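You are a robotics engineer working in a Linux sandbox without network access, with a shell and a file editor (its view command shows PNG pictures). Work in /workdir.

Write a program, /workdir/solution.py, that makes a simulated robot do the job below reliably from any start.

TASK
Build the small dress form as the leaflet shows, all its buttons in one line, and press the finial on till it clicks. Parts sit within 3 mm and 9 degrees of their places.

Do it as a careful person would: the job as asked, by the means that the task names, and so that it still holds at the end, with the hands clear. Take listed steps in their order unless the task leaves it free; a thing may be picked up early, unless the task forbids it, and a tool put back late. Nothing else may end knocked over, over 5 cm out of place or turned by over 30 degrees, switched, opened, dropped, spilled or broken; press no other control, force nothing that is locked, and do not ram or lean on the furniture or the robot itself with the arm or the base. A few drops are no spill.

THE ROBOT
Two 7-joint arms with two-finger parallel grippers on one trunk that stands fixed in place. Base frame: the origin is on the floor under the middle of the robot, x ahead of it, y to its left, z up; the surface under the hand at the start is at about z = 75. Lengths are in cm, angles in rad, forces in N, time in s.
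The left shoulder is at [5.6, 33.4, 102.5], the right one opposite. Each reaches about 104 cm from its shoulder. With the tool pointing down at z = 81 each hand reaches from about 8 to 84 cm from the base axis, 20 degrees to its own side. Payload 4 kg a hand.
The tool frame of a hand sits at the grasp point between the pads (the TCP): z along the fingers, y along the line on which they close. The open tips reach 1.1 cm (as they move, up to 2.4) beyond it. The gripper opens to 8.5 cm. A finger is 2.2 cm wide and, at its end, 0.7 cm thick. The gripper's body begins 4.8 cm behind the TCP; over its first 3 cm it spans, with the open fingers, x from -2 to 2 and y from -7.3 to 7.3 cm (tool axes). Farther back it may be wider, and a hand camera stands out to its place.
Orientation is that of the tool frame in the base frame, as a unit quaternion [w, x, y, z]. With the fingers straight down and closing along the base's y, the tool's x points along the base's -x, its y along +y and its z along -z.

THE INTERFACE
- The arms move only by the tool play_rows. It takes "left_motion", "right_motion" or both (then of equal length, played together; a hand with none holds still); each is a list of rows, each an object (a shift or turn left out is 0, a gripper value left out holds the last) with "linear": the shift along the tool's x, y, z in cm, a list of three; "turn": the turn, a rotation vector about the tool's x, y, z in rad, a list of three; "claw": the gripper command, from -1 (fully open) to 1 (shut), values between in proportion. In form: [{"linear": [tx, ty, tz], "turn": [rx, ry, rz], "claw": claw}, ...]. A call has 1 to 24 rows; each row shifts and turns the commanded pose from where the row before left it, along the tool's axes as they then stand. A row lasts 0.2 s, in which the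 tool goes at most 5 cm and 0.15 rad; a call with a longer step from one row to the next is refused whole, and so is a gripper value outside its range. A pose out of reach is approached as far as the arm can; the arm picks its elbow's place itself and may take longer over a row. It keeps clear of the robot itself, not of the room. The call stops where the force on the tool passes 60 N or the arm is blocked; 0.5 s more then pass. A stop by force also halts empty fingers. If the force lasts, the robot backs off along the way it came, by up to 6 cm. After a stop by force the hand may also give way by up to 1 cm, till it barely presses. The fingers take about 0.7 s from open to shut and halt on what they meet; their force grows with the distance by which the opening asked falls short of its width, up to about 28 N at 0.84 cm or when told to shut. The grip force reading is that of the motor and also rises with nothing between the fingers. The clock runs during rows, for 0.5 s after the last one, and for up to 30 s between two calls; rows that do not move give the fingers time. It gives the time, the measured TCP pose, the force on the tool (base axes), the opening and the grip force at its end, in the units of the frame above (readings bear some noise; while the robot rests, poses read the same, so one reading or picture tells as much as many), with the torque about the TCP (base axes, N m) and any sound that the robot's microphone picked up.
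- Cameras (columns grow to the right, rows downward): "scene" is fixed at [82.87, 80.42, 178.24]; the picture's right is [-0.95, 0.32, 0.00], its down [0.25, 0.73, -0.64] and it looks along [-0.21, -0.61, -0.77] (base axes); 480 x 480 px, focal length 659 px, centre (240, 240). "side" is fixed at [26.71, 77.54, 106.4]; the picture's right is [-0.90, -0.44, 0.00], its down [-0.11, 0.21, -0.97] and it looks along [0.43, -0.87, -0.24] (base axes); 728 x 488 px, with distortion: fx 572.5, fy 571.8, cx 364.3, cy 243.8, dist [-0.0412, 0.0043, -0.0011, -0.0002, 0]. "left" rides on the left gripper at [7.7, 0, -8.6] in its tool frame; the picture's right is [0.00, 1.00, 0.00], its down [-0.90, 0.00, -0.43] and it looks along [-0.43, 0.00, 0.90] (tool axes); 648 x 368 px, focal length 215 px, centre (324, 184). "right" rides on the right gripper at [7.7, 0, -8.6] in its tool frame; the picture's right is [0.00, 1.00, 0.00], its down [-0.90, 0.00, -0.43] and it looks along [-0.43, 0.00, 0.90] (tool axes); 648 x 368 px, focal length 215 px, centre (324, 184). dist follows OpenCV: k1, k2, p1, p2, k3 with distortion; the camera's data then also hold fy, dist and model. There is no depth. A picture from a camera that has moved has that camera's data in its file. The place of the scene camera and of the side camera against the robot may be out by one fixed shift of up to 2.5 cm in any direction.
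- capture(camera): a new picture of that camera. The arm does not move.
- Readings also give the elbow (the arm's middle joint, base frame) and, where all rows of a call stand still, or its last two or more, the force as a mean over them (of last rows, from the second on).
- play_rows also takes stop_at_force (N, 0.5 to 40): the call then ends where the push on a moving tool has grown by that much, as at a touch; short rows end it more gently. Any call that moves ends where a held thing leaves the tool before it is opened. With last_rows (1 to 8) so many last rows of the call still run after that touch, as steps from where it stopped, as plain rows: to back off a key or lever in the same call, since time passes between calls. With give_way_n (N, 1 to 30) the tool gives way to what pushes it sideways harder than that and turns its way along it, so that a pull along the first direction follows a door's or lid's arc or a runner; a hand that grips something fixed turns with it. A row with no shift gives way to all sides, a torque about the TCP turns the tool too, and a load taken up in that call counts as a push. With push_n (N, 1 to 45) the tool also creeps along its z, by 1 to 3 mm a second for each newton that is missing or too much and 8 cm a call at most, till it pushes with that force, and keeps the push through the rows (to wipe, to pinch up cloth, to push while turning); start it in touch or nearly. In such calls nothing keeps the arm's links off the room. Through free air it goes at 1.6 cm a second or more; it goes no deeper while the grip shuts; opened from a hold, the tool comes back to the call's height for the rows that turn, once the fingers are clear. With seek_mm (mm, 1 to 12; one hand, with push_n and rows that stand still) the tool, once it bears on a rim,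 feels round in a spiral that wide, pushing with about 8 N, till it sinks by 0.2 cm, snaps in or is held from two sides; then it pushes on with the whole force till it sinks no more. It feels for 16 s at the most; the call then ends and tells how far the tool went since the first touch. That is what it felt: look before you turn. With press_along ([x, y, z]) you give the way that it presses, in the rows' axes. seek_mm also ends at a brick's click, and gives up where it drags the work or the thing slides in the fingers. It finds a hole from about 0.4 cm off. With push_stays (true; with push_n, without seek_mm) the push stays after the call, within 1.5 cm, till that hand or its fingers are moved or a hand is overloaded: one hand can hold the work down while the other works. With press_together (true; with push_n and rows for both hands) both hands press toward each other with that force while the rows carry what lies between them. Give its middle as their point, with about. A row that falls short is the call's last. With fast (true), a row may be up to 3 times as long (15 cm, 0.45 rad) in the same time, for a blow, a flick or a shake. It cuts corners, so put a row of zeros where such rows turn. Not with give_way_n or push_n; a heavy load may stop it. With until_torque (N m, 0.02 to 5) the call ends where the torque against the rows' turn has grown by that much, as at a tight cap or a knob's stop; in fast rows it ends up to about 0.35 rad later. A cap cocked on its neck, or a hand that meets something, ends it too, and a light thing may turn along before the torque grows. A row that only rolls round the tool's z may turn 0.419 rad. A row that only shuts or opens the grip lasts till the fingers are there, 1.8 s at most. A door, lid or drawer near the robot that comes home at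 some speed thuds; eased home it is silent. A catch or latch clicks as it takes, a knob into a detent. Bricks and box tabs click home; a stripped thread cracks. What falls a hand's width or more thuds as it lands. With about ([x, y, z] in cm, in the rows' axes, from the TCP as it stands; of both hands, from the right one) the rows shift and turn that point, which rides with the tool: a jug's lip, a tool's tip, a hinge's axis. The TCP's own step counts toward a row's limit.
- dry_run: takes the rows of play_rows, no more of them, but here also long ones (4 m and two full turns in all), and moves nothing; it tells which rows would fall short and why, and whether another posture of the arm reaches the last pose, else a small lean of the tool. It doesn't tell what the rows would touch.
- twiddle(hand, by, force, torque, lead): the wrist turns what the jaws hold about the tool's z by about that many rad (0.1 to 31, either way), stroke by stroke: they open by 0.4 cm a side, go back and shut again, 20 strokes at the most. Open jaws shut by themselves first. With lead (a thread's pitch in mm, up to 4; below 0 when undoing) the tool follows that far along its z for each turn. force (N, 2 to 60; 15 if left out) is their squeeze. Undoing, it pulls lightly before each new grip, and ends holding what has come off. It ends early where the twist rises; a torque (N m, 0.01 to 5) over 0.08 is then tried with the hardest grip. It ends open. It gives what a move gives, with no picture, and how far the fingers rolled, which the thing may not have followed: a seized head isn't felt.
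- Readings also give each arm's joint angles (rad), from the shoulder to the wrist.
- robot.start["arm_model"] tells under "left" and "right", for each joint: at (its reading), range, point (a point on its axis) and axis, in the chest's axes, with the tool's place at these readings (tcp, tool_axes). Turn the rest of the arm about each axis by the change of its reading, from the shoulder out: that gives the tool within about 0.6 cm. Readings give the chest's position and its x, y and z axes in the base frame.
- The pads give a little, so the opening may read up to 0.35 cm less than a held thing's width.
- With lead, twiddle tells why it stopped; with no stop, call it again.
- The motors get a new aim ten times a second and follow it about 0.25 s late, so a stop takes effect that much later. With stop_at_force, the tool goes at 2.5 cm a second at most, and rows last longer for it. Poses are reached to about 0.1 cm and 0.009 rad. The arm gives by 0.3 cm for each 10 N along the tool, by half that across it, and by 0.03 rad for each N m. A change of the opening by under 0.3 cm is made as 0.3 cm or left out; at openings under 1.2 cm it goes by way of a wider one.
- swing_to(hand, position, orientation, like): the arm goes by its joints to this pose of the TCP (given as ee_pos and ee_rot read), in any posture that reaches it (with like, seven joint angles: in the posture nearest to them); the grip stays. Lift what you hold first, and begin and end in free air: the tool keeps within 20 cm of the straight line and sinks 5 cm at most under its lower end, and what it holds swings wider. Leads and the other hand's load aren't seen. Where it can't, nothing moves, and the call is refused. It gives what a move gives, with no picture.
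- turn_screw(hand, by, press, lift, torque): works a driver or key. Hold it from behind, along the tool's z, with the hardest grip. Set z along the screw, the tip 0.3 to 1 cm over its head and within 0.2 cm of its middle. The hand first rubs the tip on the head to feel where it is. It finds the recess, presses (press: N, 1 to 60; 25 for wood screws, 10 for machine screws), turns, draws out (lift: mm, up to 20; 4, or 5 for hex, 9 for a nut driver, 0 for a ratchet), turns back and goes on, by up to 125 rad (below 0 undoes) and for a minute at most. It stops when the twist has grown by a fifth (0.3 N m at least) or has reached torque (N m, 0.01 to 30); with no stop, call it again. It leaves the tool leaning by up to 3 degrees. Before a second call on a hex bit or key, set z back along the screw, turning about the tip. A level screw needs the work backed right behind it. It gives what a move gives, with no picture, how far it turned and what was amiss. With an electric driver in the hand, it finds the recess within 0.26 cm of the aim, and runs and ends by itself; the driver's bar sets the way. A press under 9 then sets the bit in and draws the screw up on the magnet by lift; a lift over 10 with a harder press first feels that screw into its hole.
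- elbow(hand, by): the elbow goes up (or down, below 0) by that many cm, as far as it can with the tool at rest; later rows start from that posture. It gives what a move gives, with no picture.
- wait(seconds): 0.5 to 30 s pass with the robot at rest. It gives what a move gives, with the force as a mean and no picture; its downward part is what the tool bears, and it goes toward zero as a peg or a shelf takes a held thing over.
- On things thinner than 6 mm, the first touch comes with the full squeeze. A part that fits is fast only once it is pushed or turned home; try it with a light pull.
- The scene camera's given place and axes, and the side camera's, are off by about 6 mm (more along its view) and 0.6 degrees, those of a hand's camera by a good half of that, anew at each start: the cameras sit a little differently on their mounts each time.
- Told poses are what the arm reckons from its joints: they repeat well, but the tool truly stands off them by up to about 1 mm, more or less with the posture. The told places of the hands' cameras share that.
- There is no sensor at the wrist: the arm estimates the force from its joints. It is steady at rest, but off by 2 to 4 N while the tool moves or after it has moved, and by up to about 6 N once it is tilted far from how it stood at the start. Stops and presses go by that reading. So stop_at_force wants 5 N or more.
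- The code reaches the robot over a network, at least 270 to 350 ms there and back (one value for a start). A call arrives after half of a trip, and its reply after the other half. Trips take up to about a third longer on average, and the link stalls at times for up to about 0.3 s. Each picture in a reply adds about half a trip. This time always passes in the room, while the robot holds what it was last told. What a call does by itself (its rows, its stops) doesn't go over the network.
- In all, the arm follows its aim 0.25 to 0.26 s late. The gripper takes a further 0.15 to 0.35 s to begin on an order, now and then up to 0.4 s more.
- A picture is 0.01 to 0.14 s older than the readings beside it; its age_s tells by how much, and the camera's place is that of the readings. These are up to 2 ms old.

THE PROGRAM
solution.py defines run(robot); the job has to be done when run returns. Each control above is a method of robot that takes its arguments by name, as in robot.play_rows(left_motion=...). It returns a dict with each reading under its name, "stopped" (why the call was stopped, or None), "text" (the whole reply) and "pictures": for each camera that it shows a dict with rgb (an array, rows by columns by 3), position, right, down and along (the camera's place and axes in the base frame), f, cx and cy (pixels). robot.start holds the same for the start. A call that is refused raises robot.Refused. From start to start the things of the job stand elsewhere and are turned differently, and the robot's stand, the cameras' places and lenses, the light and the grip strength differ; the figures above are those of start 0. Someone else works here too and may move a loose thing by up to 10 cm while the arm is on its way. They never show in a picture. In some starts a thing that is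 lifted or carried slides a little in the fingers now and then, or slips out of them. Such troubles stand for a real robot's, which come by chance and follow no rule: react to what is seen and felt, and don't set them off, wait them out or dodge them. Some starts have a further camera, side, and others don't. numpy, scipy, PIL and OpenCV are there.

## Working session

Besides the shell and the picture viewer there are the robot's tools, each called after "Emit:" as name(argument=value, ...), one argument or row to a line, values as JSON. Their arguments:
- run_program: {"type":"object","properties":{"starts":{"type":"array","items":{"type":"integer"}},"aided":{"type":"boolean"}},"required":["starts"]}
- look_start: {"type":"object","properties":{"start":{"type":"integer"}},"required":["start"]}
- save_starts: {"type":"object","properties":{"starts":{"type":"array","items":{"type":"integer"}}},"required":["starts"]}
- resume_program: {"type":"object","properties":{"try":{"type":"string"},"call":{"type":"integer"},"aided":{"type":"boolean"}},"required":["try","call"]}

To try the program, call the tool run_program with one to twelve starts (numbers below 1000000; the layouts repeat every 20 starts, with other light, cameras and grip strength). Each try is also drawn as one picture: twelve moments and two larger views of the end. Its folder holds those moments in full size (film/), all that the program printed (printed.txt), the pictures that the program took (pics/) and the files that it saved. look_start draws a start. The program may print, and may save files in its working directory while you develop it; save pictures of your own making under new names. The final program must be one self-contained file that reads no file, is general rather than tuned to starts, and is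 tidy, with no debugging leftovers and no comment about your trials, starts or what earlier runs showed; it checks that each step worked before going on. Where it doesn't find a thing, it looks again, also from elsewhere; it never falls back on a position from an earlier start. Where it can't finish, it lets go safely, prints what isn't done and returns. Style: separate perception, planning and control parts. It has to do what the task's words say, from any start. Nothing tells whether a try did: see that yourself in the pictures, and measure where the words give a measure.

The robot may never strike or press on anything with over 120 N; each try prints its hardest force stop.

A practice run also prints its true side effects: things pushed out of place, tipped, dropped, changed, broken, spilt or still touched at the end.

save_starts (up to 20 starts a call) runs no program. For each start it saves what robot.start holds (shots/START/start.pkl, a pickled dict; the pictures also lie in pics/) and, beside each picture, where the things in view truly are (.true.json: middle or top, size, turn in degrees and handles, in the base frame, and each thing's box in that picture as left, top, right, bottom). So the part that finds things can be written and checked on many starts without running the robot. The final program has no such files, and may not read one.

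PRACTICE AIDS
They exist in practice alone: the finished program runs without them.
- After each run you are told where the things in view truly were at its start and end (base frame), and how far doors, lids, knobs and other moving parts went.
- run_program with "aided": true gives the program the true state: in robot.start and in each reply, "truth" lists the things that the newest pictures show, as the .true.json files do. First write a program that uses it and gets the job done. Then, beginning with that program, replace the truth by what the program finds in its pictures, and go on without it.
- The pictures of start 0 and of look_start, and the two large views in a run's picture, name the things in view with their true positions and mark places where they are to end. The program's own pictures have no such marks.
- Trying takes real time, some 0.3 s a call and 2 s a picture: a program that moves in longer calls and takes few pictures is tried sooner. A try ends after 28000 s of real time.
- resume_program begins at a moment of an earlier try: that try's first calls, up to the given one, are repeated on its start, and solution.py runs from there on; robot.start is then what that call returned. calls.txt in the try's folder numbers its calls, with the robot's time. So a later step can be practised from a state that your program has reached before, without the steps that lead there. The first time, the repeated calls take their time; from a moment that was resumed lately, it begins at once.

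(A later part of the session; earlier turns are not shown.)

```bash
cd /workdir && cat src/32_fit.py src/33_find.py
```

```text
def silhouette(view, pose, rings):
    """The segments, as pairs of points, that bound the picture of a convex stack of rings."""
    points = np.vstack(rings)
    hull = cv2.convexHull(view.project(transform(pose, points)).astype(np.float32), returnPoints=False).ravel()
    return np.stack([points[hull], points[np.roll(hull, -1)]], 1)


def loop(ring):
    return np.stack([ring, np.roll(ring, -1, 0)], 1)


def edge_points(view, pose, segments, hidden, spacing=2.0):
    """Points spread along the segments' pictures, with their pixels and the normals there."""
    ends = view.project(transform(pose, segments))
    run = ends[:, 1] - ends[:, 0]
    lengths = np.maximum(np.linalg.norm(run, axis=1), 1e-6)
    total = np.cumsum(lengths)
    marks = np.arange(spacing / 2, total[-1], max(spacing, total[-1] / 400))
    index = np.searchsorted(total, marks)
    share = 1 - (total[index] - marks) / lengths[index]
    points = segments[index, 0] + share[:, None] * (segments[index, 1] - segments[index, 0])
    pixels = view.project(transform(pose, points))
    normals = (run / lengths[:, None])[index] @ [[0, -1], [1, 0]]
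    off_corner = (lengths[index] < 8) | (np.minimum(share, 1 - share) * lengths[index] > 1.5)
    keep = view.shows(pixels, hidden) & off_corner
    return points[keep], pixels[keep], normals[keep]


def search_edges(view, pixels, normals, reach):
    """How far along each normal the picture has an edge, and that edge's contrast."""
    offsets = np.arange(-reach - 1.0, reach + 1.01, 0.5)
    lines = pixels[:, None] + offsets[:, None] * normals[:, None]
    along = (normals @ [[0, 1], [-1, 0]])[:, None]
    profile = sum(view.sample(view.smooth, lines + side * along) for side in (-1, 0, 1)) / 3
    slope = np.linalg.norm(profile[:, 2:] - profile[:, :-2], axis=2)
    before, middle, after = slope[:, :-2], slope[:, 1:-1], slope[:, 2:]
    peaks = np.where((middle >= before) & (middle >= after), middle, 0.0)
    best = np.argmax(np.sqrt(peaks) * np.exp(-0.5 * (offsets[2:-2] / reach) ** 2), axis=1)
    before, middle, after, peaks = (array[np.arange(len(best)), best] for array in (before, middle, after, peaks))
    fraction = (after - before) / np.maximum(2 * (2 * middle - before - after), 1e-6)
    return offsets[2:-2][best] + 0.5 * np.clip(fraction, -0.5, 0.5), peaks


@dataclass
class Fit:
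    pose: np.ndarray
    match: float
    count: int


def fit_outline(edges, pose, views, freedom, reaches=(6, 4, 2.5, 1.5, 1.5), hidden=None, carried=None):
    """Move a model until its edges lie on those in the views.

    `edges(view, pose)` gives the model's visible segments and `freedom` how far it is likely to be
    from `pose` along and about its own axes. `carried` tells how it has moved from view to view.
    """
    hidden = hidden or [view.fingers for view in views]
    carried = carried or [np.eye(4)] * len(views)
    stiffness = 1 / np.maximum(freedom, 1e-6) ** 2
    moved, match, count = np.zeros(6), 0.0, 0
    for reach in reaches:
        rows = []
        for view, mask, motion in zip(views, hidden, carried):
            seen = motion @ pose
            points, pixels, normals = edge_points(view, seen, edges(view, seen), mask)
            if len(points):
                slopes = [np.sum((view.project(transform(nudged(seen, 1e-3 * step), points)) - pixels) * normals, 1)
                          for step in np.eye(6)]
                rows.append(np.column_stack([1e3 * np.transpose(slopes), *search_edges(view, pixels, normals, reach)]))
        if not rows:
            return Fit(pose, 0.0, 0)
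        rows = np.vstack(rows)
        slopes, offsets, contrast = rows[:, :6], rows[:, 6], rows[:, 7]
        step = np.zeros(6)
        for scale in np.geomspace(reach / 1.5, reach / 5, 5):
            misses = offsets - slopes @ step
            weights = np.clip((contrast - 3) / 15, 0, 1) / (1 + (misses / scale) ** 2) ** 2
            weighted = slopes.T * weights
            step = np.linalg.solve(weighted @ slopes + np.diag(stiffness), weighted @ offsets - stiffness * moved)
        pose, moved = nudged(pose, step), moved + step
        match, count = np.mean((np.abs(offsets - slopes @ step) < 0.7) & (contrast > 4)), len(rows)
    return Fit(pose, match, count)


def part_edges(part, view, pose):
    """The edges of a part that show in a view. A mirror-like wall shows none of its own."""
    top = len(part.points) - len(part.rings[-1])
    segments = []
    if not part.mirror:
        outline = silhouette(view, pose, part.rings)
        on_rim = np.all(outline[:, :, 2] == part.height, axis=1) & part.rim
        segments.append(outline[~on_rim])
    if part.rim:
        segments.append(loop(part.points[top:]))
    if part.bored:
        segments.append(loop(oblong(part.height, *SLOT) if part.keyed else oval(part.height, BORE)))
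    return np.vstack(segments)


def tone(rgb):
    """Two hues and a brightness, each in units of how much it varies with light and camera."""
    red, green, blue = np.moveaxis(np.log(np.asarray(rgb, np.float32) + 8), -1, 0)
    return np.stack([(red - green) / 0.12, (blue - green) / 0.16, (red + green + blue) / 0.9], -1)


def likeness(rgb, colour):
    return np.exp(-0.5 * np.sum((tone(rgb) - tone(colour)) ** 2, -1))


def colour_map(views, colour, level):
    """How much each cell of the grid, taken to lie at this level, looks like the colour."""
    points = np.dstack([GRID, np.broadcast_to(level, GRID.shape[:2])]).astype(np.float32)
    total, weights = np.zeros(GRID.shape[:2]), np.full(GRID.shape[:2], 1e-9)
    for view in views:
        pixels = view.project(points)
        weight = view.shows(pixels, view.fingers) / np.sum((points - view.pose[:3, 3]) ** 2, -1) ** 2
        total += weight * likeness(view.sample(view.smooth, pixels), colour)
        weights += weight
    return total / weights


def disc(radius, hole=-1.0):
    """A round or ring-shaped kernel for the grid."""
    steps = CELL * np.arange(-round(radius / CELL), round(radius / CELL) + 1)
    distance = np.hypot(*np.meshgrid(steps, steps))
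    return np.uint8((distance < radius + CELL / 2) & (distance > hole))


def blobs(part, views, allowed, count=6):
    """Poses at which a patch of the part's colour and size stands out, the clearest first."""
    level = colour_map(views, part.colour, TABLE + part.height * (1.0 if part.rim else 0.7))
    width = np.ptp(part.rings[-1 if part.rim else 0][:, 1]) / 2
    inner, outer = disc(width - 0.15, BORE if part.bored else -1.0), disc(part.radius + 1.5, part.radius + 0.5)
    score = cv2.filter2D(level, -1, inner / inner.sum()) - 1.5 * cv2.filter2D(level, -1, outer / outer.sum())
    score = np.where(allowed, score, 0.0)
    for _ in range(count):
        peak = np.unravel_index(np.argmax(score), score.shape)
        if score[peak] < 0.03:
            return
        near = np.linalg.norm(GRID - GRID[peak], axis=2) < part.radius + 0.6
        score[near] = 0.0
        middle = np.average(GRID[near], 0, level[near] ** 2)
        spread = np.cov(GRID[near].T, aweights=level[near] ** 2)
        yield upright(*middle, TABLE, 0.5 * np.arctan2(2 * spread[0, 1], spread[0, 0] - spread[1, 1]))


def nearest_views(views, point, count=5):
    showing = [view for view in views if view.shows(view.project(point), view.fingers)]
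    return sorted(showing, key=lambda view: np.linalg.norm(view.pose[:3, 3] - point))[:count]


def fit_lying(part, pose, views, reaches=(8, 5, 3, 2, 1.5)):
    """Fit a part that stands on the table."""
    freedom = np.array([1.0, 1.0, 0.03, 0.0, 0.0, 0.3 * part.keyed])
    return fit_outline(partial(part_edges, part), pose, views, freedom, reaches)


def resemblance(part, fit, views):
    """From 0 to 1: how well the outline, the colour and the hole bear out a fitted pose."""
    inner = oval(part.height, BORE if part.bored else 0.3)
    spots = transform(fit.pose, np.vstack([(part.rings[-1] + inner) / 2, [0.0, 0.0, part.height]]))
    colour, hole = [], []
    for view in views:
        pixels = view.project(spots)
        shown = view.shows(pixels, view.fingers)
        if shown[-1] and shown.mean() > 0.5:
            samples = view.sample(view.smooth, pixels[None])[0][shown]
            colour.append(np.mean(likeness(samples[:-1], part.colour)))
            hole.append(np.clip(4 * (0.85 - samples[-1].sum() / np.median(samples[:-1].sum(1) + 1)), 0, 1))
    if not colour:
        return 0.0
    hole_fits = 1.0 if part is FOOT else np.mean(hole) if part.bored else 0.6 - np.mean(hole)
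    return fit.match * np.mean(colour) ** 0.3 * (0.5 + 0.5 * hole_fits)


def button_votes(part, pose, views):
    """The views that show a button where this pose puts it, less those that show a bare wall there."""
    bottom, top = part.rings[:2]
    wall = (bottom + top)[[36, 34, 38]] / 2
    share = 0.75 / abs(wall[1, 0])
    wall = wall[0] + (wall - wall[0]) * [share, share ** 2, 0.0] - [0.0, 0.12, 0.0]
    normal = pose[:3, :3] @ unit(np.cross([1.0, 0.0, 0.0], top[36] - bottom[36]))
    brighter, least_facing = (-1, 0.2) if part.dark_button else (1, -0.1)
    votes = 0.0
    for view in views:
        sight = view.pose[:3, 3] - transform(pose, wall[0])
        across = np.linspace(-0.2, 0.2, 5)[:, None, None] * unit(np.cross(pose[:3, 0], sight))
        pixels = view.project(transform(pose, wall) + across)
        if unit(sight) @ normal > least_facing and np.linalg.norm(sight) < 55 and view.shows(pixels, view.fingers).all():
            shade = brighter * np.log(view.sample(view.smooth, pixels).min(-1) + 30)
            votes += np.clip(np.max(shade[:, 0] - shade[:, 1:].max(1)) / 0.16 - 1, -1, 1)
    return votes


def half_turned(part, pose):
    """The pose that gives nearly the same outline with the button on the other side."""
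    return nudged(pose, [0.0, 2 * part.rings[-1][:, 1].mean(), 0.0, 0.0, 0.0, np.pi])


def facing_of(part, pose, views):
    """The slice's pose with its button on the side where the views have it, and how sure that is."""
    near = nearest_views(views, pose[:3, 3])
    fits = [fit_lying(part, start, near, (3, 2, 1.5)) for start in (pose, half_turned(part, pose))]
    lopsided = abs(part.points[:, 1].mean()) > 0.01
    scores = [button_votes(part, fit.pose, views) + 15 * lopsided * resemblance(part, fit, near) for fit in fits]
    return fits[np.argmax(scores)].pose, np.ptp(scores)


def sightings(part, views, allowed):
    """Places on the table where the part may be, as (resemblance, pose)."""
    for blob in blobs(part, views, allowed):
        near = nearest_views(views, blob[:3, 3] + UP)
        if near:
            fits = [fit_lying(part, blob, near)]
            if part.keyed and fits[0].match > 0.35:
                fits.append(fit_lying(part, half_turned(part, fits[0].pose), near, (3, 2, 1.5)))
            yield max(((resemblance(part, fit, near), fit.pose) for fit in fits), key=itemgetter(0))


def footprint(part, pose, margin=0.0):
    """A mask of the cells under a part."""
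    mask = np.zeros(GRID.shape[:2], np.uint8)
    row, column = cells(transform(pose, part.points))
    cv2.fillConvexPoly(mask, cv2.convexHull(np.column_stack([column, row]).astype(np.int32)), 1)
    return cv2.dilate(mask, disc(margin)) > 0


def find_parts(parts, views, allowed):
    """The poses of those parts that the views show. The clearest sightings take their places first."""
    found = {}
    for least in (0.55, 0.45, 0.35):
        options = [(score, part, pose) for part in parts if part not in found
                   for score, pose in sightings(part, views, allowed)]
        for score, part, pose in sorted(options, key=itemgetter(0), reverse=True):
            if score > least and part not in found and allowed[cells(pose[:3, 3])]:
                found[part] = pose
                DEBUG[part.name]=score  #DBG
                allowed = allowed & ~footprint(part, pose, 0.6)
            elif allowed[cells(pose[:3, 3])] and part in found: DEBUG['false',part.name]=max(score,DEBUG.get(('false',part.name),0))  #DBG
    return found


def stand_edges(built, view, pose):
    """The edges of the foot, of the bare length of the rod and of the uppermost part on it."""
    stack = (seat_of(built[-1]) + built[-1].height if built else seat_of(PARTS[0])) - TIP
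    base = np.array([0.0, 0.0, TABLE - TIP])
    segments = [silhouette(view, pose, [ring + base for ring in FOOT.rings]),
                silhouette(view, pose, [oval(-1.15, PIN), oval(-0.15, PIN)])]
    if stack < -2.0:
        shoulder = oblong(-1.65, *ROD)
        rod = silhouette(view, pose, [oblong(stack, *ROD), shoulder, oblong(-1.15, 0.25, 0.25)])
        segments.append(rod[(rod[:, 0, 2] != rod[:, 1, 2]) | (rod[:, 0, 2] == shoulder[0, 2])])
        eye = (view.pose[:3, 3] - pose[:3, 3]) @ pose[:3, :3]
        segments.append(loop(shoulder)[unit(loop(shoulder).mean(1) * [1, 1, 0]) @ unit(eye) > 0.15])
    return np.vstack(segments)


def fit_stand(built, pose, views, reaches=(4, 2.5, 1.5, 1.5), turn=0.1, hidden=None):
    freedom = np.array([0.5, 0.5, 0.03, 0.002, 0.002, turn])
    return fit_outline(partial(stand_edges, built), pose, views, freedom, reaches, hidden)


def fit_rod(built, position, views):
    """The stand's pose from close views of its tip. The rod's wide side is known up to half a turn."""
    fits = [fit_stand(built, upright(*position[:2], TIP, yaw), views, (5, 3, 2, 1.5, 1.5))
            for yaw in np.linspace(0, np.pi, 12, endpoint=False)]
    note('rod fits', sorted([(round(float(f.match),2),round(np.degrees(yaw_of(f.pose))%180)) for f in fits])[::-1][:6])  #DBG
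    return fit_stand(built, max(fits, key=lambda fit: fit.match).pose, views, (2, 1.5, 1.5, 1.5))


def fit_held(part, pose, view):
    """Fit a part that is held between the fingers, where it may have slid or tipped."""
    freedom = np.array([0.5, 0.3, 0.15, 0.03, 0.1, 0.05 * part.keyed])
    return fit_outline(partial(part_edges, part), pose, [view], freedom, (10, 6, 4, 2.5, 1.5, 1.5))


def fit_mounted(part, pose, views):
    """Fit a part that sits on the rod."""
    freedom = np.array([0.2, 0.2, 0.3, 0.01, 0.01, 0.1 * part.keyed])
    return fit_outline(partial(part_edges, part), pose, views, freedom, (5, 3, 2, 1.5))


def table_colour(views, places):
    """The table's colour among the places where the parts lie."""
    points = np.array([(a + b) / 2 for a, b in itertools.combinations(places, 2)])
    samples = []
    for view in views:
        pixels = view.project(points)
        samples.append(view.sample(view.smooth, pixels[None])[0][view.shows(pixels, view.fingers)])
    return np.median(np.vstack(samples), axis=0)


def table_top(places):
    """A mask of the cells that are surely on the table: those well inside the ring of its things."""
    row, column = cells(np.array(places))
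    mask = np.zeros(GRID.shape[:2], np.uint8)
    cv2.fillConvexPoly(mask, cv2.convexHull(np.column_stack([column, row]).astype(np.int32)), 1)
    return cv2.erode(mask, disc(1.0)) > 0


def flat_surfaces(points):
    """The level or steep planes, as (slope along x, slope along y, height), that many points lie on."""
    chance = np.random.default_rng(0)
    while len(points) >= 25:
        terms = np.column_stack([points[:, :2], np.ones(len(points))])
        trials = [np.linalg.lstsq(terms[three], points[three, 2], rcond=None)[0]
                  for three in chance.integers(len(points), size=(500, 3))]
        trials = [plane for plane in trials if 0.8 < np.hypot(*plane[:2]) < 4]
        trials += [np.array([0.0, 0.0, z]) for z in np.arange(TABLE, TABLE + 30, 0.2)]
        plane = max(trials, key=lambda plane: np.sum(np.abs(terms @ plane - points[:, 2]) < 0.4))
        off = np.abs(terms @ plane - points[:, 2])
        if np.sum(off < 0.5) < 25:
            return
        yield plane, points[off < 0.5]
        points = points[off > 1.5 + np.hypot(*plane[:2])]


def find_clutter(views, points, table_colour):
    """A height map of the other things on the table: the leaning leaflet and the flat books."""
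    heights = np.full(GRID.shape[:2], TABLE)
    surfaces = flat_surfaces(points[(points[:, 2] > TABLE + 3.5) & (points[:, 2] < TABLE + 30)])
    for plane, features in sorted(surfaces, key=lambda surface: -np.hypot(*surface[0][:2])):
        level = np.clip(GRID @ plane[:2] + plane[2], TABLE, TABLE + 30)
        seeds = np.zeros(GRID.shape[:2], np.uint8)
        seeds[cells(features)] = 1
        solid = ((colour_map(views, table_colour, level) < 0.15) & (level > TABLE)
                 & (ndimage.distance_transform_edt(1 - seeds) * CELL < 20)
                 & (cv2.dilate(np.uint8(heights > TABLE), disc(4)) == 0))
        solid = cv2.morphologyEx(cv2.morphologyEx(np.uint8(solid), cv2.MORPH_CLOSE, disc(0.6)), cv2.MORPH_OPEN, np.ones((25, 25)))
        labels, count = ndimage.label(ndimage.binary_fill_holes(solid))
        seeded = np.bincount(labels[cells(features)], minlength=count + 1) >= 4
        heights = np.where(seeded[labels] & (labels > 0), level, heights)
    return heights


@dataclass
class Scene:
    """All that is known of the table."""

    stand: np.ndarray = None
    clutter: np.ndarray = None
    table: np.ndarray = None
    lying: dict = field(default_factory=dict)
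    built: list = field(default_factory=list)

    def place_of(self, part):
        """Where the part belongs on the rod."""
        return at_height(self.stand, seat_of(part))
```

```bash
cd /workdir && cat src/40_chain.py src/42_plan.py src/50_arm.py src/60_job.py
```

```text
# ======================================================================================
# Planning: the arm's joints, the room that the hand needs, and the choice of grips.
# ======================================================================================

class Chain:
    """The joints of one arm, from the model that the robot gives at the start."""

    MARGIN = np.array([0.15, 0.15, 0.15, 0.1, 0.15, 0.1, 0.12])

    def __init__(self, start, side):
        model = start["arm_model"][side]
        chest = make_pose(start["chest position"], np.array(start["chest axes"]).T)
        self.sign = 1 if side == "left" else -1
        self.low, self.high = np.array(model["range"]).T + [self.MARGIN, -self.MARGIN]
        self.points = transform(chest, np.array(model["point"] + [model["tcp"]]))
        self.axes = unit(np.array(model["axis"]) @ chest[:3, :3].T)
        self.tool = Rotation.from_matrix(chest[:3, :3] @ np.array(model["tool_axes"]).T).as_matrix()
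        self.points, self.axes, stretched = self.forward(-np.array(model["at"]))
        self.tool = stretched[:3, :3]
        self.shoulder = np.array([*self.points[0, :2], self.points[1, 2]])
        self.upper, self.fore, self.hand = np.diff(self.points[[1, 3, 5, 7], 2])

    def forward(self, joints):
        """The joints' places (and the tool's), the joints' axes and the tool's pose."""
        turned, points, axes = np.eye(3), [self.points[0]], []
        for axis, angle, link in zip(self.axes, joints, np.diff(self.points, axis=0)):
            axes.append(turned @ axis)
            turned = turned @ rotation(axis * angle)
            points.append(points[-1] + turned @ link)
        return np.array(points), np.array(axes), make_pose(points[-1], turned @ self.tool)

    def follow(self, joints, pose):
        """The least joint motion that brings the tool to a nearby pose, as the arm does it."""
        weights = np.array([0.01, 0.01, 0.01, 1.0, 1.0, 1.0])
        for _ in range(8):
            points, axes, now = self.forward(joints)
            spin = cv2.Rodrigues(pose[:3, :3] @ now[:3, :3].T)[0].ravel()
            error = np.r_[pose[:3, 3] - now[:3, 3], spin] * weights
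            if np.linalg.norm(error) < 1e-3:
                return joints if np.all((joints > self.low) & (joints < self.high)) else None
            jacobian = np.vstack([np.cross(axes, points[-1] - points[:-1]).T, axes.T]) * weights[:, None]
            joints = joints + jacobian.T @ np.linalg.solve(jacobian @ jacobian.T + 1e-5 * np.eye(6), error)
        return None

    def solve(self, pose, swivel, bend):
        """Joints for a pose, with the elbow swung outward by `swivel` and the wrist bent to `bend` (+1, -1)."""
        reach = pose[:3, 3] - self.hand * pose[:3, 2] - self.shoulder
        distance = np.linalg.norm(reach)
        cosine = (self.upper ** 2 + distance ** 2 - self.fore ** 2) / (2 * self.upper * distance)
        if cosine >= 1:
            return None
        along = reach / distance
        left = unit(np.cross(UP, along))
        aside = np.cos(swivel) * np.cross(along, left) + self.sign * np.sin(swivel) * left
        upper = cosine * along + np.sqrt(1 - cosine ** 2) * aside
        fore = unit(reach - self.upper * upper)
        hinge = unit(np.cross(upper, fore))
        shoulder = np.column_stack([np.cross(hinge, upper), hinge, upper])
        elbow = np.arccos(upper @ fore)
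        wrist = (shoulder @ rotation([0.0, elbow, 0.0])).T @ pose[:3, :3] @ self.tool.T
        first, last = (self._euler(matrix) for matrix in (shoulder, wrist))
        if bend < 0:
            last = last * [1, -1, 1] + [np.pi, 0.0, np.pi]
        senses = self.axes[:, 1] + self.axes[:, 2]
        return self.follow(wrap(np.r_[first, elbow, last] * np.sign(senses)), pose)

    @staticmethod
    def _euler(matrix):
        """The turns about z, y and z that make up a rotation."""
        return np.array([np.arctan2(matrix[1, 2], matrix[0, 2]), np.arccos(np.clip(matrix[2, 2], -1, 1)),
                         np.arctan2(matrix[2, 1], -matrix[2, 0])])

    def limbs(self, joints):
        """Points along the forearm (the first six) and the hand."""
        points = self.forward(joints)[0]
        return np.vstack([np.linspace(points[3], points[5], 6), np.linspace(points[5], points[7], 5)[1:]])

    def stretch(self, pose):
        """How far the wrist is from the shoulder."""
        return np.linalg.norm(pose[:3, 3] - self.hand * pose[:3, 2] - self.shoulder)

    def reaches(self, pose):
        return any(self.solve(pose, swivel, bend) is not None for bend in (1, -1) for swivel in (0.7, 0.2, 1.1))


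WIDEST = 8.53
LEAN = 1.03
HOVER = 5.0
MARGINS = (0.7, 0.4, 0.15)
TURNS = (0.0, 0.5, -0.5, 1.0, -1.0)
WRIST_HOME = np.array([38.0, 46.0, 142.0])


def home_pose(chain, axes):
    """Where an arm waits, and changes its posture, with its tool turned this way."""
    return make_pose(WRIST_HOME * [1, chain.sign, 1] + chain.hand * axes[:, 2], axes)


@dataclass
class Grip:
    """A way to take a part: the hand's yaw against the part's own, and its lean."""

    part: Part
    yaw: float
    lean: float

    @cached_property
    def span(self):
        """The part's extent along the line on which the fingers close."""
        across = self.part.points @ heading(self.yaw + np.pi / 2)
        return across.min(), across.max()

    @property
    def width(self):
        return self.span[1] - self.span[0]

    @property
    def opening(self):
        return round(min(self.width + 1.8, WIDEST), 1)

    def tool(self, pose):
        """The tool's pose for the part at this pose: pads across its middle, just clear of its underside."""
        axes, tip = hand_axes(self.yaw, self.lean), fingertip(self.width)
        middle = axes @ [-1.1 * np.sin(self.lean) / np.sin(LEAN), 0.0, tip - 0.25]
        lowest = axes[2] @ [-1.1 * np.sign(self.lean), 0.0, tip]
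        position = np.mean(self.span) * heading(self.yaw + np.pi / 2) - middle
        return pose @ make_pose([*position[:2], self.part.held_from - lowest], axes)

    @cached_property
    def loaded(self):
        """The points of the hand with the part in it."""
        return np.vstack([hand_points(self.opening), transform(np.linalg.inv(self.tool(np.eye(4))), self.part.points[::3])])


def sight_poses(chain, grip, stand):
    """Two tool poses from which the camera sees both the held part and the rod, and the one over the rod."""
    over = grip.tool(at_height(stand, TIP + 1.0))
    back, aside = heading(yaw_of(stand) + grip.yaw), over[:3, 1]
    if aside @ (chain.shoulder - over[:3, 3]) < 0:
        aside = -aside
    return [shifted(over, 2.0 * back + (grip.width / 2 + 6.0) * aside),
            shifted(over, (3.0 + 1.6 * grip.part.radius) * back), over]


@dataclass
class Trip:
    """An arm's way from home to a part, on with it to `goal`, and back home."""

    side: str
    grip: Grip
    goal: np.ndarray
    posture: np.ndarray
    inward: list
    carry: list
    outward: list


class Space:
    """The room over the table in which a hand may work on one part."""

    def __init__(self, scene, part, margin):
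        self.scene, self.part = scene, part
        self.beside_rod = self._surroundings(margin)
        self.near = np.maximum(self.beside_rod, self._form(margin + 0.3))
        self.far = np.maximum(self._surroundings(margin + 0.6), self._form(margin + 1.5))

    @staticmethod
    def _heights(things, margin):
        tops = [(transform(pose, part.points)[:, 2].max() + margin) * footprint(part, pose, margin) for part, pose in things]
        return np.max(tops, axis=0) if tops else 0.0

    def _surroundings(self, margin):
        """How high the hand must stay over each cell to clear the clutter and the other loose parts."""
        clutter = cv2.dilate(np.where(self.scene.clutter > TABLE, self.scene.clutter + margin, 0.0), disc(margin))
        others = [(part, pose) for part, pose in self.scene.lying.items() if part is not self.part]
        return np.maximum(clutter, self._heights(others, margin))

    def _form(self, margin):
        """How high the hand must stay over each cell to clear the stand and what is on it."""
        foot = at_height(self.scene.stand, TABLE)
        built = [(part, self.scene.place_of(part)) for part in self.scene.built]
        return self._heights([(FOOT, foot), (HUB, foot), (BARE_ROD, foot)] + built, margin)

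    def admits(self, pose, points, heights=None):
        placed = transform(pose, points)
        return np.all(placed[:, 2] > (self.near if heights is None else heights)[cells(placed)])

    def admits_grip(self, grip, pose):
        tool = grip.tool(pose)
        return self.admits(tool, hand_points(grip.opening)) and self.admits(shifted(tool, HOVER * UP), grip.loaded)

    def ways(self, start, goal, points, turn=0.0):
        """Up to three free ways, as lists of waypoints, on which the hand turns about the vertical."""
        a, b = start[:3, 3], goal[:3, 3]
        low = min(a[2], b[2])
        detours = [[np.array(via)] for via in itertools.product(range(36, 77, 10), range(-40, 41, 10), (low, low + 6, 106))]
        detours.sort(key=lambda vias: np.linalg.norm(np.diff([a, *vias, b], axis=0), axis=1).sum())
        hops = [[end + max(z - end[2], 0) * UP for end in (a, b)] for z in (low + 4, low + 10, 104)]
        exits = [[end + 10 * heading(yaw) + 4 * UP] for yaw in np.pi * np.array([1.0, 0.5, 1.5]) for end in (a, b)]
        found = []
        for vias in [[]] + detours[:10] + hops[:2] + exits + detours[10:70] + hops[2:]:
            stops = np.array([a, *vias, b])
            shares = np.r_[0, np.cumsum(np.linalg.norm(np.diff(stops, axis=0), axis=1) + 1e-3)]
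            shares /= shares[-1]
            marks = np.union1d(shares, np.linspace(0, 1, int(abs(turn) / 2) + 2))[1:]
            waypoints = [make_pose([np.interp(mark, shares, stop) for stop in stops.T],
                                   rotation(mark * turn * UP) @ start[:3, :3]) for mark in marks]
            if all(self.admits(pose, points, self.near if cdist([pose[:3, 3]], [a, b]).min() < 7 else self.far)
                   for pose in interpolate(start, waypoints, 1.5, 0.12)):
                found.append(waypoints)
                if len(found) == 3:
                    break
        return found


class Planner:
    """Plans trips for one part in the scene as it is now."""

    def __init__(self, scene, part, chains, postures, margin):
        self.scene, self.part, self.chains = scene, part, chains
        self.pose = scene.lying[part]
        self.space = Space(scene, part, margin)
        self.resting = {side: chains[side].limbs(joints) for side, joints in postures.items()}

    def _follow(self, side, joints, start, waypoints):
        """The arm's joints after it has gone through the waypoints, or None if it can't."""
        chain, other = self.chains[side], self.resting["right" if side == "left" else "left"]
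        for pose in interpolate(start, waypoints, 5.0, 0.2):
            joints = chain.follow(joints, pose)
            if joints is None or abs(joints[5]) < 0.25:
                return None
            limbs = chain.limbs(joints)
            if cdist(limbs, other).min() < 19 or np.any(limbs[:6, 2] - 6 < self.space.far[cells(limbs[:6])]):
                return None
        return joints

    def _take(self, side, joints, start, ways, then=()):
        """The first of the ways that the arm can follow, with its joints after that and the moves `then`."""
        for way in ways if joints is not None else ():
            end = self._follow(side, joints, start, [*way, *then])
            if end is not None:
                return way, end
        return None, None

    def _trip(self, side, grip, pose, goal, turn, work):
        """Plan the way to the part at `pose`, the carry to the moves `work`, and the way home from them."""
        chain, tool, empty = self.chains[side], grip.tool(pose), hand_points(grip.opening)
        hover = shifted(tool, HOVER * UP)
        postures = [chain.solve(tool, swivel, bend)
                    for swivel, bend in itertools.product((0.7, 0.35, 1.0), (-1, 1) if grip.lean == LEAN else (1,))]
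        postures = [self._take(side, joints, tool, [[hover]])[1] for joints in postures]
        postures = [joints for joints in postures if joints is not None]
        if not postures or not all(chain.reaches(stop) for stop in work):
            return None
        carries = self.space.ways(hover, work[0], grip.loaded, turn)
        entries, exits = (carries and self.space.ways(end, home_pose(chain, end[:3, :3]), empty) for end in (hover, work[-1]))
        for joints in postures if entries and exits else ():
            carry, done = self._take(side, joints, hover, carries, work[1:])
            outward = self._take(side, done, work[-1], exits)[0]
            inward, posture = self._take(side, joints if outward else None, hover, entries)
            if inward:
                return Trip(side, grip, goal, posture, inward[::-1] + [hover], carry, outward)
        return None

    @cached_property
    def stances(self):
        """The arms and grips with which a leaning hand can run the part down the rod, the easiest first."""
        stand, found = self.scene.stand, []
        yaws = (0.0, np.pi) if self.part.keyed else np.linspace(0, 2 * np.pi, 12, endpoint=False)
        for (side, chain), yaw in itertools.product(self.chains.items(), yaws):
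            grip = Grip(self.part, yaw, LEAN)
            seated = grip.tool(self.scene.place_of(self.part))
            reach = chain.stretch(seated)
            strain = abs(reach - 50) + 8 * abs(wrap(yaw_of(stand) + yaw - 2.6 * chain.sign)) + 6 * abs(np.sin(yaw))
            if reach < 69 and self.space.admits(seated, hand_points(grip.opening), self.space.beside_rod):
                found.append((strain, side, grip))
        return [stance[1:] for stance in sorted(found, key=itemgetter(0))[:4]]

    def threading(self, pose, stances):
        """A trip that takes the part, lying at this pose, to its place on the rod. None if there is none."""
        stand, place = self.scene.stand, self.scene.place_of(self.part)
        turns = [wrap(yaw_of(stand) - yaw_of(pose))] if self.part.keyed else TURNS
        for turn, (side, grip) in itertools.product(turns, stances):
            lying = upright(*pose[:3, 3], yaw_of(stand) - turn)
            if abs(turn) < 1.2 and self.space.admits_grip(grip, lying):
                aside, behind, over = sight_poses(self.chains[side], grip, stand)
                work = [aside, behind, over, grip.tool(place), over, shifted(behind, 4.0 * UP)]
                trip = self._trip(side, grip, lying, place, turn, work)
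                if trip:
                    return trip
        return None

    @cached_property
    def upright_grips(self):
        """Grips from above that fit in beside the part's neighbours, as (side, grip), the surest first."""
        options = []
        for (side, chain), step, lean in itertools.product(self.chains.items(), range(24), (0.0, 0.25, -0.25, 0.5, 0.75)):
            grip = Grip(self.part, step * np.pi / 12, lean)
            reach = chain.stretch(shifted(grip.tool(self.pose), HOVER * UP))
            awry = self.part.keyed * (0 if step % 12 == 0 else 1.5 if step % 6 == 0 else 2 + abs(np.sin(2 * grip.yaw)))
            aside = abs(wrap(yaw_of(self.pose) + grip.yaw - 2.8 * chain.sign))
            if reach < 72 and grip.width < WIDEST - 0.9:
                options.append((awry + 2 * abs(lean) + max(reach - 60, 0) / 8 + 0.1 * aside, side, grip))
        free = (option[1:] for option in sorted(options, key=itemgetter(0)) if self.space.admits_grip(option[2], self.pose))
        return list(itertools.islice(free, 8))

    def _free_spots(self, cost):
        """Spots with room for the part, in the order of their cost."""
        free = self.scene.table & (cv2.dilate(self.space.near, disc(self.part.radius + 0.6)) == 0)
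        spots = GRID[::5, ::5][free[::5, ::5]]
        return spots[np.argsort(np.linalg.norm(spots - self.pose[:2, 3], axis=1) + cost(spots))]

    def _stages(self, side, grip):
        """Poses on the table from which the leaning hand can take the part, the handiest first."""
        stand, offered = self.scene.stand, []
        for turn in TURNS:
            for spot in self._free_spots(lambda spots: 0.7 * np.linalg.norm(spots - stand[:2, 3], axis=1)):
                stage = upright(*spot, TABLE, yaw_of(stand) - turn)
                if (all(np.linalg.norm(spot - other) > 5 or turn != angle for other, angle in offered)
                        and 33 < self.chains[side].stretch(grip.tool(stage)) < 68 and self.space.admits_grip(grip, stage)):
                    offered.append((spot, turn))
                    yield stage

    def _shift(self, stage, keep_yaw):
        """A trip that takes the part from above and sets it down at the stage."""
        least = wrap(yaw_of(stage) - yaw_of(self.pose))
        turns = (least, least - np.copysign(2 * np.pi, least)) if keep_yaw else (0.0, 1.0, -1.0)
        for (side, grip), turn in itertools.product(self.upright_grips, turns):
            goal = upright(*stage[:3, 3], yaw_of(self.pose) + turn)
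            down, over = grip.tool(goal), shifted(grip.tool(goal), HOVER * UP)
            if abs(turn) < 4.2 and self.space.admits_grip(grip, goal):
                trip = self._trip(side, grip, self.pose, goal, turn, [over, down, over])
                if trip:
                    return trip
        return None

    def staging(self):
        """A trip that sets the part down where, and as, it can be taken to the rod. None if there is none."""
        for stance in self.stances if self.upright_grips else ():
            for stage in itertools.islice(self._stages(*stance), 10):
                trip = self.threading(stage, [stance]) and self._shift(stage, self.part.keyed)
                if trip:
                    return trip
        return None

    def shelvings(self):
        """Trips that set the part down somewhere else, well away from the rod."""
        offered = [self.pose[:2, 3]]
        for spot in self._free_spots(lambda spots: 0.0) if self.upright_grips else ():
            if np.linalg.norm(spot - self.scene.stand[:2, 3]) > 17 and cdist([spot], offered).min() > 7:
                offered.append(spot)
                trip = self._shift(upright(*spot, TABLE), False)
                if trip:
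                    yield trip


def plan_part(scene, part, chains, postures):
    """The next trip for a part: straight to the rod if that can be, else to a better spot on the table."""
    for margin in MARGINS:
        planner = Planner(scene, part, chains, postures, margin)
        trip = planner.threading(planner.pose, planner.stances) or planner.staging()
        if trip:
            return trip
    return None


def plan_trip(scene, part, chains, postures):
    """The next trip of the job. Parts that the growing form would shut in are moved aside first."""
    grown = replace(scene, built=scene.built + [part])
    for other, pose in scene.lying.items():
        if (other is not part and np.linalg.norm((pose - scene.stand)[:2, 3]) < 17
                and not Planner(grown, other, chains, postures, MARGINS[0]).upright_grips):
            for margin in MARGINS:
                for trip in itertools.islice(Planner(scene, other, chains, postures, margin).shelvings(), 3):
                    if plan_part(replace(scene, lying={**scene.lying, other: trip.goal}), part, chains, postures):
                        return trip
    return plan_part(scene, part, chains, postures)


# ======================================================================================
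# Control: moving one arm, and noticing when a move does not go as planned.
# ======================================================================================

class Setback(Exception):
    """A step did not work out; it may on another try."""


class Arm:
    """One arm with its gripper and camera. Both arms share the dict of the newest readings."""

    def __init__(self, robot, side, readings):
        self.robot, self.side, self.readings = robot, side, readings
        self.chain = Chain(robot.start, side)
        self.mount = None
        self.trail = []

    def read(self, name):
        return np.array(self.readings[f"{self.side}_{name}"])

    @property
    def pose(self):
        w, x, y, z = self.read("ee_rot")
        return make_pose(self.read("ee_pos"), Rotation.from_quat([x, y, z, w]).as_matrix())

    @property
    def opening(self):
        return float(self.read("finger_gap"))

    def _note(self, reply):
        self.readings.update(reply)
        extra={k:v for k,v in reply.items() if not k.startswith(('left','right','chest','stopped')) and k not in('t','text','pictures','truth')}  #DBG
        if extra or reply['stopped']: note('    !', reply['t'], extra, reply['stopped'])  #DBG
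        return reply

    def _play(self, rows, **options):
        return self._note(self.robot.play_rows(**{f"{self.side}_motion": rows}, **options))

    def _glide(self, goal, shares, **options):
        """One call that takes the tool these shares of the straight way to the goal."""
        start = self.pose
        spin = rotation_vector(start[:3, :3].T @ goal[:3, :3])
        poses = [make_pose(start[:3, 3] + share * (goal - start)[:3, 3], start[:3, :3] @ rotation(share * spin))
                 for share in (0.0, *shares)]
        steps = [np.linalg.inv(before) @ after for before, after in zip(poses, poses[1:])]
        return self._play([{"linear": step[:3, 3].tolist(), "turn": rotation_vector(step[:3, :3]).tolist()}
                           for step in steps], **options)

    def move(self, *waypoints, pace=4.5):
        """Go through free air, easing into and out of each stretch."""
        for goal in interpolate(self.pose, waypoints, 13 * pace, 1.8):
            self.trail.append(self.pose)
            distance, angle = gap_between(self.pose, goal)
            count = int(np.ceil(np.pi / 2 * max(distance / pace, angle / 0.14))) + 1
            shares = (1 - np.cos(np.pi * np.arange(1, count + 1) / count)) / 2
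            stopped = self._glide(goal, [*shares, 1.0])["stopped"]
            distance, angle = gap_between(self.pose, goal)
            if distance > .2 or angle > .02: note('    short', self.side, round(distance,2), round(angle,3), self.read('joint angles'))  #DBG
            if stopped or distance > 1.0 or angle > 0.06:
                raise Setback(f"the {self.side} arm fell short: {stopped or 'out of reach'}")

    def feel(self, goal, step=0.5, force=7.0):
        """Go slowly toward the goal, and stop at a touch. True if something was touched."""
        self.trail.append(self.pose)
        for stop in interpolate(self.pose, [goal], 22 * step, 1.0):
            distance, angle = gap_between(self.pose, stop)
            count = min(int(max(distance / step, angle / 0.05)) + 1, 23)
            if self._glide(stop, [*np.arange(1, count + 1) / count, 1.0], stop_at_force=force)["stopped"]:
                return True
        return False

    def retrace(self, length=0):
        """Go back the way the hand came, until its trail has this length."""
        while len(self.trail) > length:
            *earlier, last = self.trail
            self.move(last, pace=3.0)
            self.trail = earlier

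    def swing(self, joints):
        """Change to another posture at home."""
        pose = self.chain.forward(joints)[2]
        x, y, z, w = Rotation.from_matrix(pose[:3, :3]).as_quat().tolist()
        if np.abs(self.read("joint angles") - joints).max() > 0.1:
            self._note(self.robot.swing_to(hand=self.side, position=pose[:3, 3].tolist(), orientation=[w, x, y, z],
                                           like=joints.tolist()))
        self.trail = []
        if np.abs(self.read("joint angles") - joints).max() > 0.1: note('    swing off', self.read("joint angles") - joints)  #DBG
        if gap_between(self.pose, pose)[0] > 15:
            raise Setback(f"the {self.side} arm did not reach its posture")

    def set_fingers(self, opening):
        self._play([{"claw": float(np.clip(1 - 2 * opening / WIDEST, -1, 1))}])

    def look(self):
        picture = self.robot.capture(camera=self.side)["pictures"][self.side]
        return View(picture, self.pose, self.opening, np.eye(4) if self.mount is None else self.mount)


# ======================================================================================
# The job.
# ======================================================================================

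# Where the left hand looks at the table from, as (x, y, z, yaw, lean); the right hand mirrors it.
SURVEYS = [
    [(46, 30, 105, 0.0, 0.0), (54, 18, 104, 1.57, 0.0), (58, 0, 104, 2.2, 0.45),
     (72, 10, 104, 3.14, 0.45), (72, 32, 104, 3.14, 0.45), (52, 30, 104, 3.9, 0.0)],
    [(42, 12, 105, 0.0, 0.0), (50, 44, 104, 1.2, 0.0), (68, 42, 104, 2.6, 0.45),
     (68, 21, 104, 3.14, 0.45), (54, 4, 104, 3.14, 0.45), (42, 20, 104, 3.14, 0.45)],
]


class Job:
    def __init__(self, robot):
        readings = dict(robot.start)
        self.robot = robot
        self.arms = {side: Arm(robot, side, readings) for side in ("right", "left")}
        self.scene = Scene()

    def go_home(self, arm, yaw):
        """From high above the table, take the posture for looking down with this yaw."""
        arm.move(at_height(arm.pose, max(arm.pose[2, 3], 108.0)))
        arm.move(home_pose(arm.chain, arm.pose[:3, :3]))
        arm.swing(arm.chain.solve(home_pose(arm.chain, hand_axes(yaw * arm.chain.sign)), 0.7, 1))

    def look_around(self, arm, spots):
        """Pictures from the spots. The first ones also tell how the camera sits on the hand."""
        sign, views = arm.chain.sign, []
        self.go_home(arm, 0.3)
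        arm.set_fingers(WIDEST)
        for x, y, z, yaw, lean in spots:
            arm.move(make_pose([x, y * sign, z], hand_axes(yaw * sign, lean)))
            views.append(arm.look())
        arm.move(home_pose(arm.chain, arm.pose[:3, :3]))
        return views
```

```bash
cd /workdir && cat dev/hooks.py dev/collect.py dev/data.py dev/mkscenes.py dev/evalplan.py mont.py truth.py; ls runs
```

```text
import pickle, time
DEBUG={}
def note(*a):
    with open('log.txt','a') as f: print(*a,file=f)
def vdump(v): return ({'rgb':v.rgb,'right':v.told[:3,0],'down':v.told[:3,1],'along':v.told[:3,2],'position':v.told[:3,3],'f':v.focal,'cx':v.centre[0]+.5,'cy':v.centre[1]+.5},v.tool,v.opening)
class Spy:
    def __init__(s,r): s.r=r; s.T={}; s.B=[]; s.see(r.start)
    def see(s,o):
        for t in o.get('truth') or []:
            if t['name']=='book':
                if not any(b['centre']==t['centre'] for b in s.B): s.B.append(t)
            else: s.T[t['name']]=t
    def __getattr__(s,k):
        a=getattr(s.r,k)
        if k!='capture': return a
        def f(**kw): o=a(**kw); s.see(o); return o
        return f
def run(robot):
    robot=Spy(robot); J=Job(robot); out={}
    for A in J.arms.values(): J.go_home(A,.3)
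    for k in (0,1):
        for A in J.arms.values(): out[A.side,k]=[vdump(v) for v in J.look_around(A,SURVEYS[k])]
    f=np.array(robot.T['dress form foot']['centre']); A=J.arms['left' if f[1]>0 else 'right']; sg=A.chain.sign
    J.go_home(A,2.8); az=np.arctan2(*(f-A.chain.shoulder)[1::-1]); ax=hand_axes(az+np.pi,.45); out['rod']=[]; out['side']=A.side
    A.move(make_pose([50,25*sg,106],ax))
    for a,b in ((-10,0),(-7,7),(0,7),(0,0),(0,-7),(-7,-7),(-4,0),(-4,4),(-4,-4)):
        P=make_pose([f[0],f[1],103]+(a-3.2)*heading(az)+b*heading(az+np.pi/2),ax)
        if A.chain.solve(P,.7,1) is None: out['rod'].append(None); continue
        A.move(P); out['rod'].append(vdump(A.look()))
    out['T']=robot.T; out['B']=robot.B; pickle.dump(out,open('survey.pkl','wb'))
import sys; sys.path.insert(0,'/workdir')
from base import *; from mont import *
import glob,os
np.set_printoptions(precision=2,suppress=True,linewidth=200)
M=pickle.load(open('/workdir/mounts.pkl','rb'))
RUNS=sorted(glob.glob('/workdir/runs/00[67]_*'))
def survey(d):
    V=[];T={};B=[]
    for side in('right','left'):
        for k in range(6):
            D=pickle.load(open(f'{d}/{side}{k}.pkl','rb')); V.append(View(*D[:3],M[d,side]))
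            for t in D[3]:
                if t['name']=='book':
                    if not any(b['centre']==t['centre'] for b in B): B.append(t)
                else: T[t['name']]=t
    return V,T,B
NAME={p.name:p.name for p in PARTS}; NAME.update({'shoulder slice':'cream shoulder slice','finial':'top finial','foot':'dress form foot'})
import sys; sys.path.insert(0,'/workdir')
from dev.data import *
OUT={}
def scene(d,V,pts,T):
    DEBUG.clear(); F=find_parts(PARTS+[FOOT],V,np.ones(GRID.shape[:2],bool)); msg=''
    for p in PARTS+[FOOT]:
        t=T[NAME[p.name]]
        if p not in F: msg+=' MISS '+p.name; continue
        if p.keyed:
            F[p],sure=facing_of(p,F[p],V)
            if sure<2.5 or abs(wrap(yaw_of(F[p])-np.radians(t['yaw'])))>.07: msg+=' %s sure %.1f err %.0f'%(p.name,sure,np.degrees(wrap(yaw_of(F[p])-np.radians(t['yaw']))))
        if np.linalg.norm(F[p][:2,3]-t['centre'][:2])>.8 or DEBUG[p.name]<.45 or DEBUG.get(('false',p.name),0)>.3: msg+=' %s err %.1f score %.2f false %.2f'%(p.name,np.linalg.norm(F[p][:2,3]-t['centre'][:2]),DEBUG[p.name],DEBUG.get(('false',p.name),0))
    pl=[p[:3,3] for p in F.values()]; tc=table_colour(V,pl); f=F.pop(FOOT)
    OUT[int(d.split('start')[1])]=dict(stand=upright(*f[:2,3],TIP,np.radians(T['dress form foot']['yaw'])),clutter=find_clutter(V,pts,tc).astype(np.float32),places=pl,lying={p.name:q for p,q in F.items()})
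    print(d[-7:],tc,msg,flush=True)
for d in sorted(glob.glob('/workdir/runs/008_*')):
    D=pickle.load(open(d+'/survey.pkl','rb')); V=[];pts=[]
    for side in('right','left'):
        W=[View(*x) for x in D[side,0]]; pr=match_features(W); M[d,side]=calibrate(W,pr); pts.append(triangulate(pr)); V+=W
    scene(d,V,np.vstack(pts),D['T'])
pickle.dump(M,open('/workdir/mounts.pkl','wb')); P=pickle.load(open('/workdir/cloud.pkl','rb'))
for d in RUNS:
    if int(d.split('start')[1])%20>9: V,T,B=survey(d); scene(d,V,P[d],T)
pickle.dump(OUT,open('/workdir/scenes.pkl','wb'))
import sys; sys.path.insert(0,'/workdir')
from dev.data import *; from truth import *
SC=pickle.load(open('/workdir/scenes.pkl','rb')); BY={p.name:p for p in PARTS}
def scene_of(s):
    d=SC[s]; return Scene(d['stand'],d['clutter'].astype(float),table_top(d['places']),{BY[n]:p for n,p in d['lying'].items()})
if __name__=='__main__':
  for s in list(SC)[int(sys.argv[1])::2]:
    S=start(s%20); C={k:Chain(S,k) for k in('left','right')}; sc=scene_of(s)
    Q={k:C[k].solve(home_pose(C[k],hand_axes(3.*C[k].sign)),.7,1) for k in C}; out=[]; worst=0
    for p in PARTS:
        o=''
        for k in range(6):
            if p not in sc.lying: break
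            t0=time.time(); tr=plan_trip(sc,p,C,Q); worst=max(worst,time.time()-t0)
            if tr is None: o+='FAIL'; break
            Q[tr.side]=C[tr.side].solve(tr.outward[-1],.7,np.sign(tr.posture[5]))
            if Q[tr.side] is None: Q[tr.side]=tr.posture
            if tr.goal[2,3]>76: o+=tr.side[0].upper()+'%d'%(np.degrees(yaw_of(sc.stand)+tr.grip.yaw)%360)+('+' if tr.posture[5]>0 else ''); break
            q=tr.grip.part; o+=('<%s>'%q.name[:6] if q is not p else '')+tr.side[0]+('(%.2f)'%tr.grip.lean if tr.grip.lean else '')+('*' if q.keyed and abs(np.sin(tr.grip.yaw))>.1 else ''); sc.lying[q]=tr.goal
        sc.lying.pop(p,None); sc.built.append(p); out.append(o)
    print(s,'%.1fs'%worst,' '.join(out),flush=True)
import cv2,numpy as np,pickle
def ld(f):
    d=pickle.load(open(f,'rb')); return d
def mont(ims,cols,out='/workdir/v.png',labels=None):
    h=max(i.shape[0] for i in ims); w=max(i.shape[1] for i in ims)
    rows=(len(ims)+cols-1)//cols
    M=np.zeros((rows*h,cols*w,3),np.uint8)
    for k,i in enumerate(ims):
        i=np.ascontiguousarray(i)
        if i.ndim==2: i=np.dstack([i]*3)
        if labels: cv2.putText(i,str(labels[k]),(4,18),0,0.55,(0,255,255),1)
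        M[k//cols*h:k//cols*h+i.shape[0],k%cols*w:k%cols*w+i.shape[1]]=i
    cv2.imwrite(out,M)
def up(im,s): return cv2.resize(np.ascontiguousarray(im),None,fx=s,fy=s,interpolation=cv2.INTER_CUBIC if s>1 else cv2.INTER_AREA)
def gam(im,g=0.7): return (255*(im/255.)**g).astype(np.uint8)
import json,glob,pickle
import numpy as np
def truth(s):
    T={}
    for f in glob.glob(f'/workdir/shots/{s}/pics/*.true.json'):
        for t in json.load(open(f))['things']:
            T.setdefault(t['name'],[])
            if not any(np.allclose(t['centre'],u['centre']) for u in T[t['name']]): T[t['name']].append(t)
    return T
def start(s): return pickle.load(open(f'/workdir/shots/{s}/start.pkl','rb'))
002_start0
003_start0
004_start0
005_start0
006_start0
006_start1
006_start13
006_start6
007_start20
007_start23
007_start24
007_start25
007_start29
007_start31
007_start35
007_start37
007_start39
008_start40
008_start41
008_start42
008_start43
008_start44
008_start45
008_start46
008_start47
008_start48
008_start49
```

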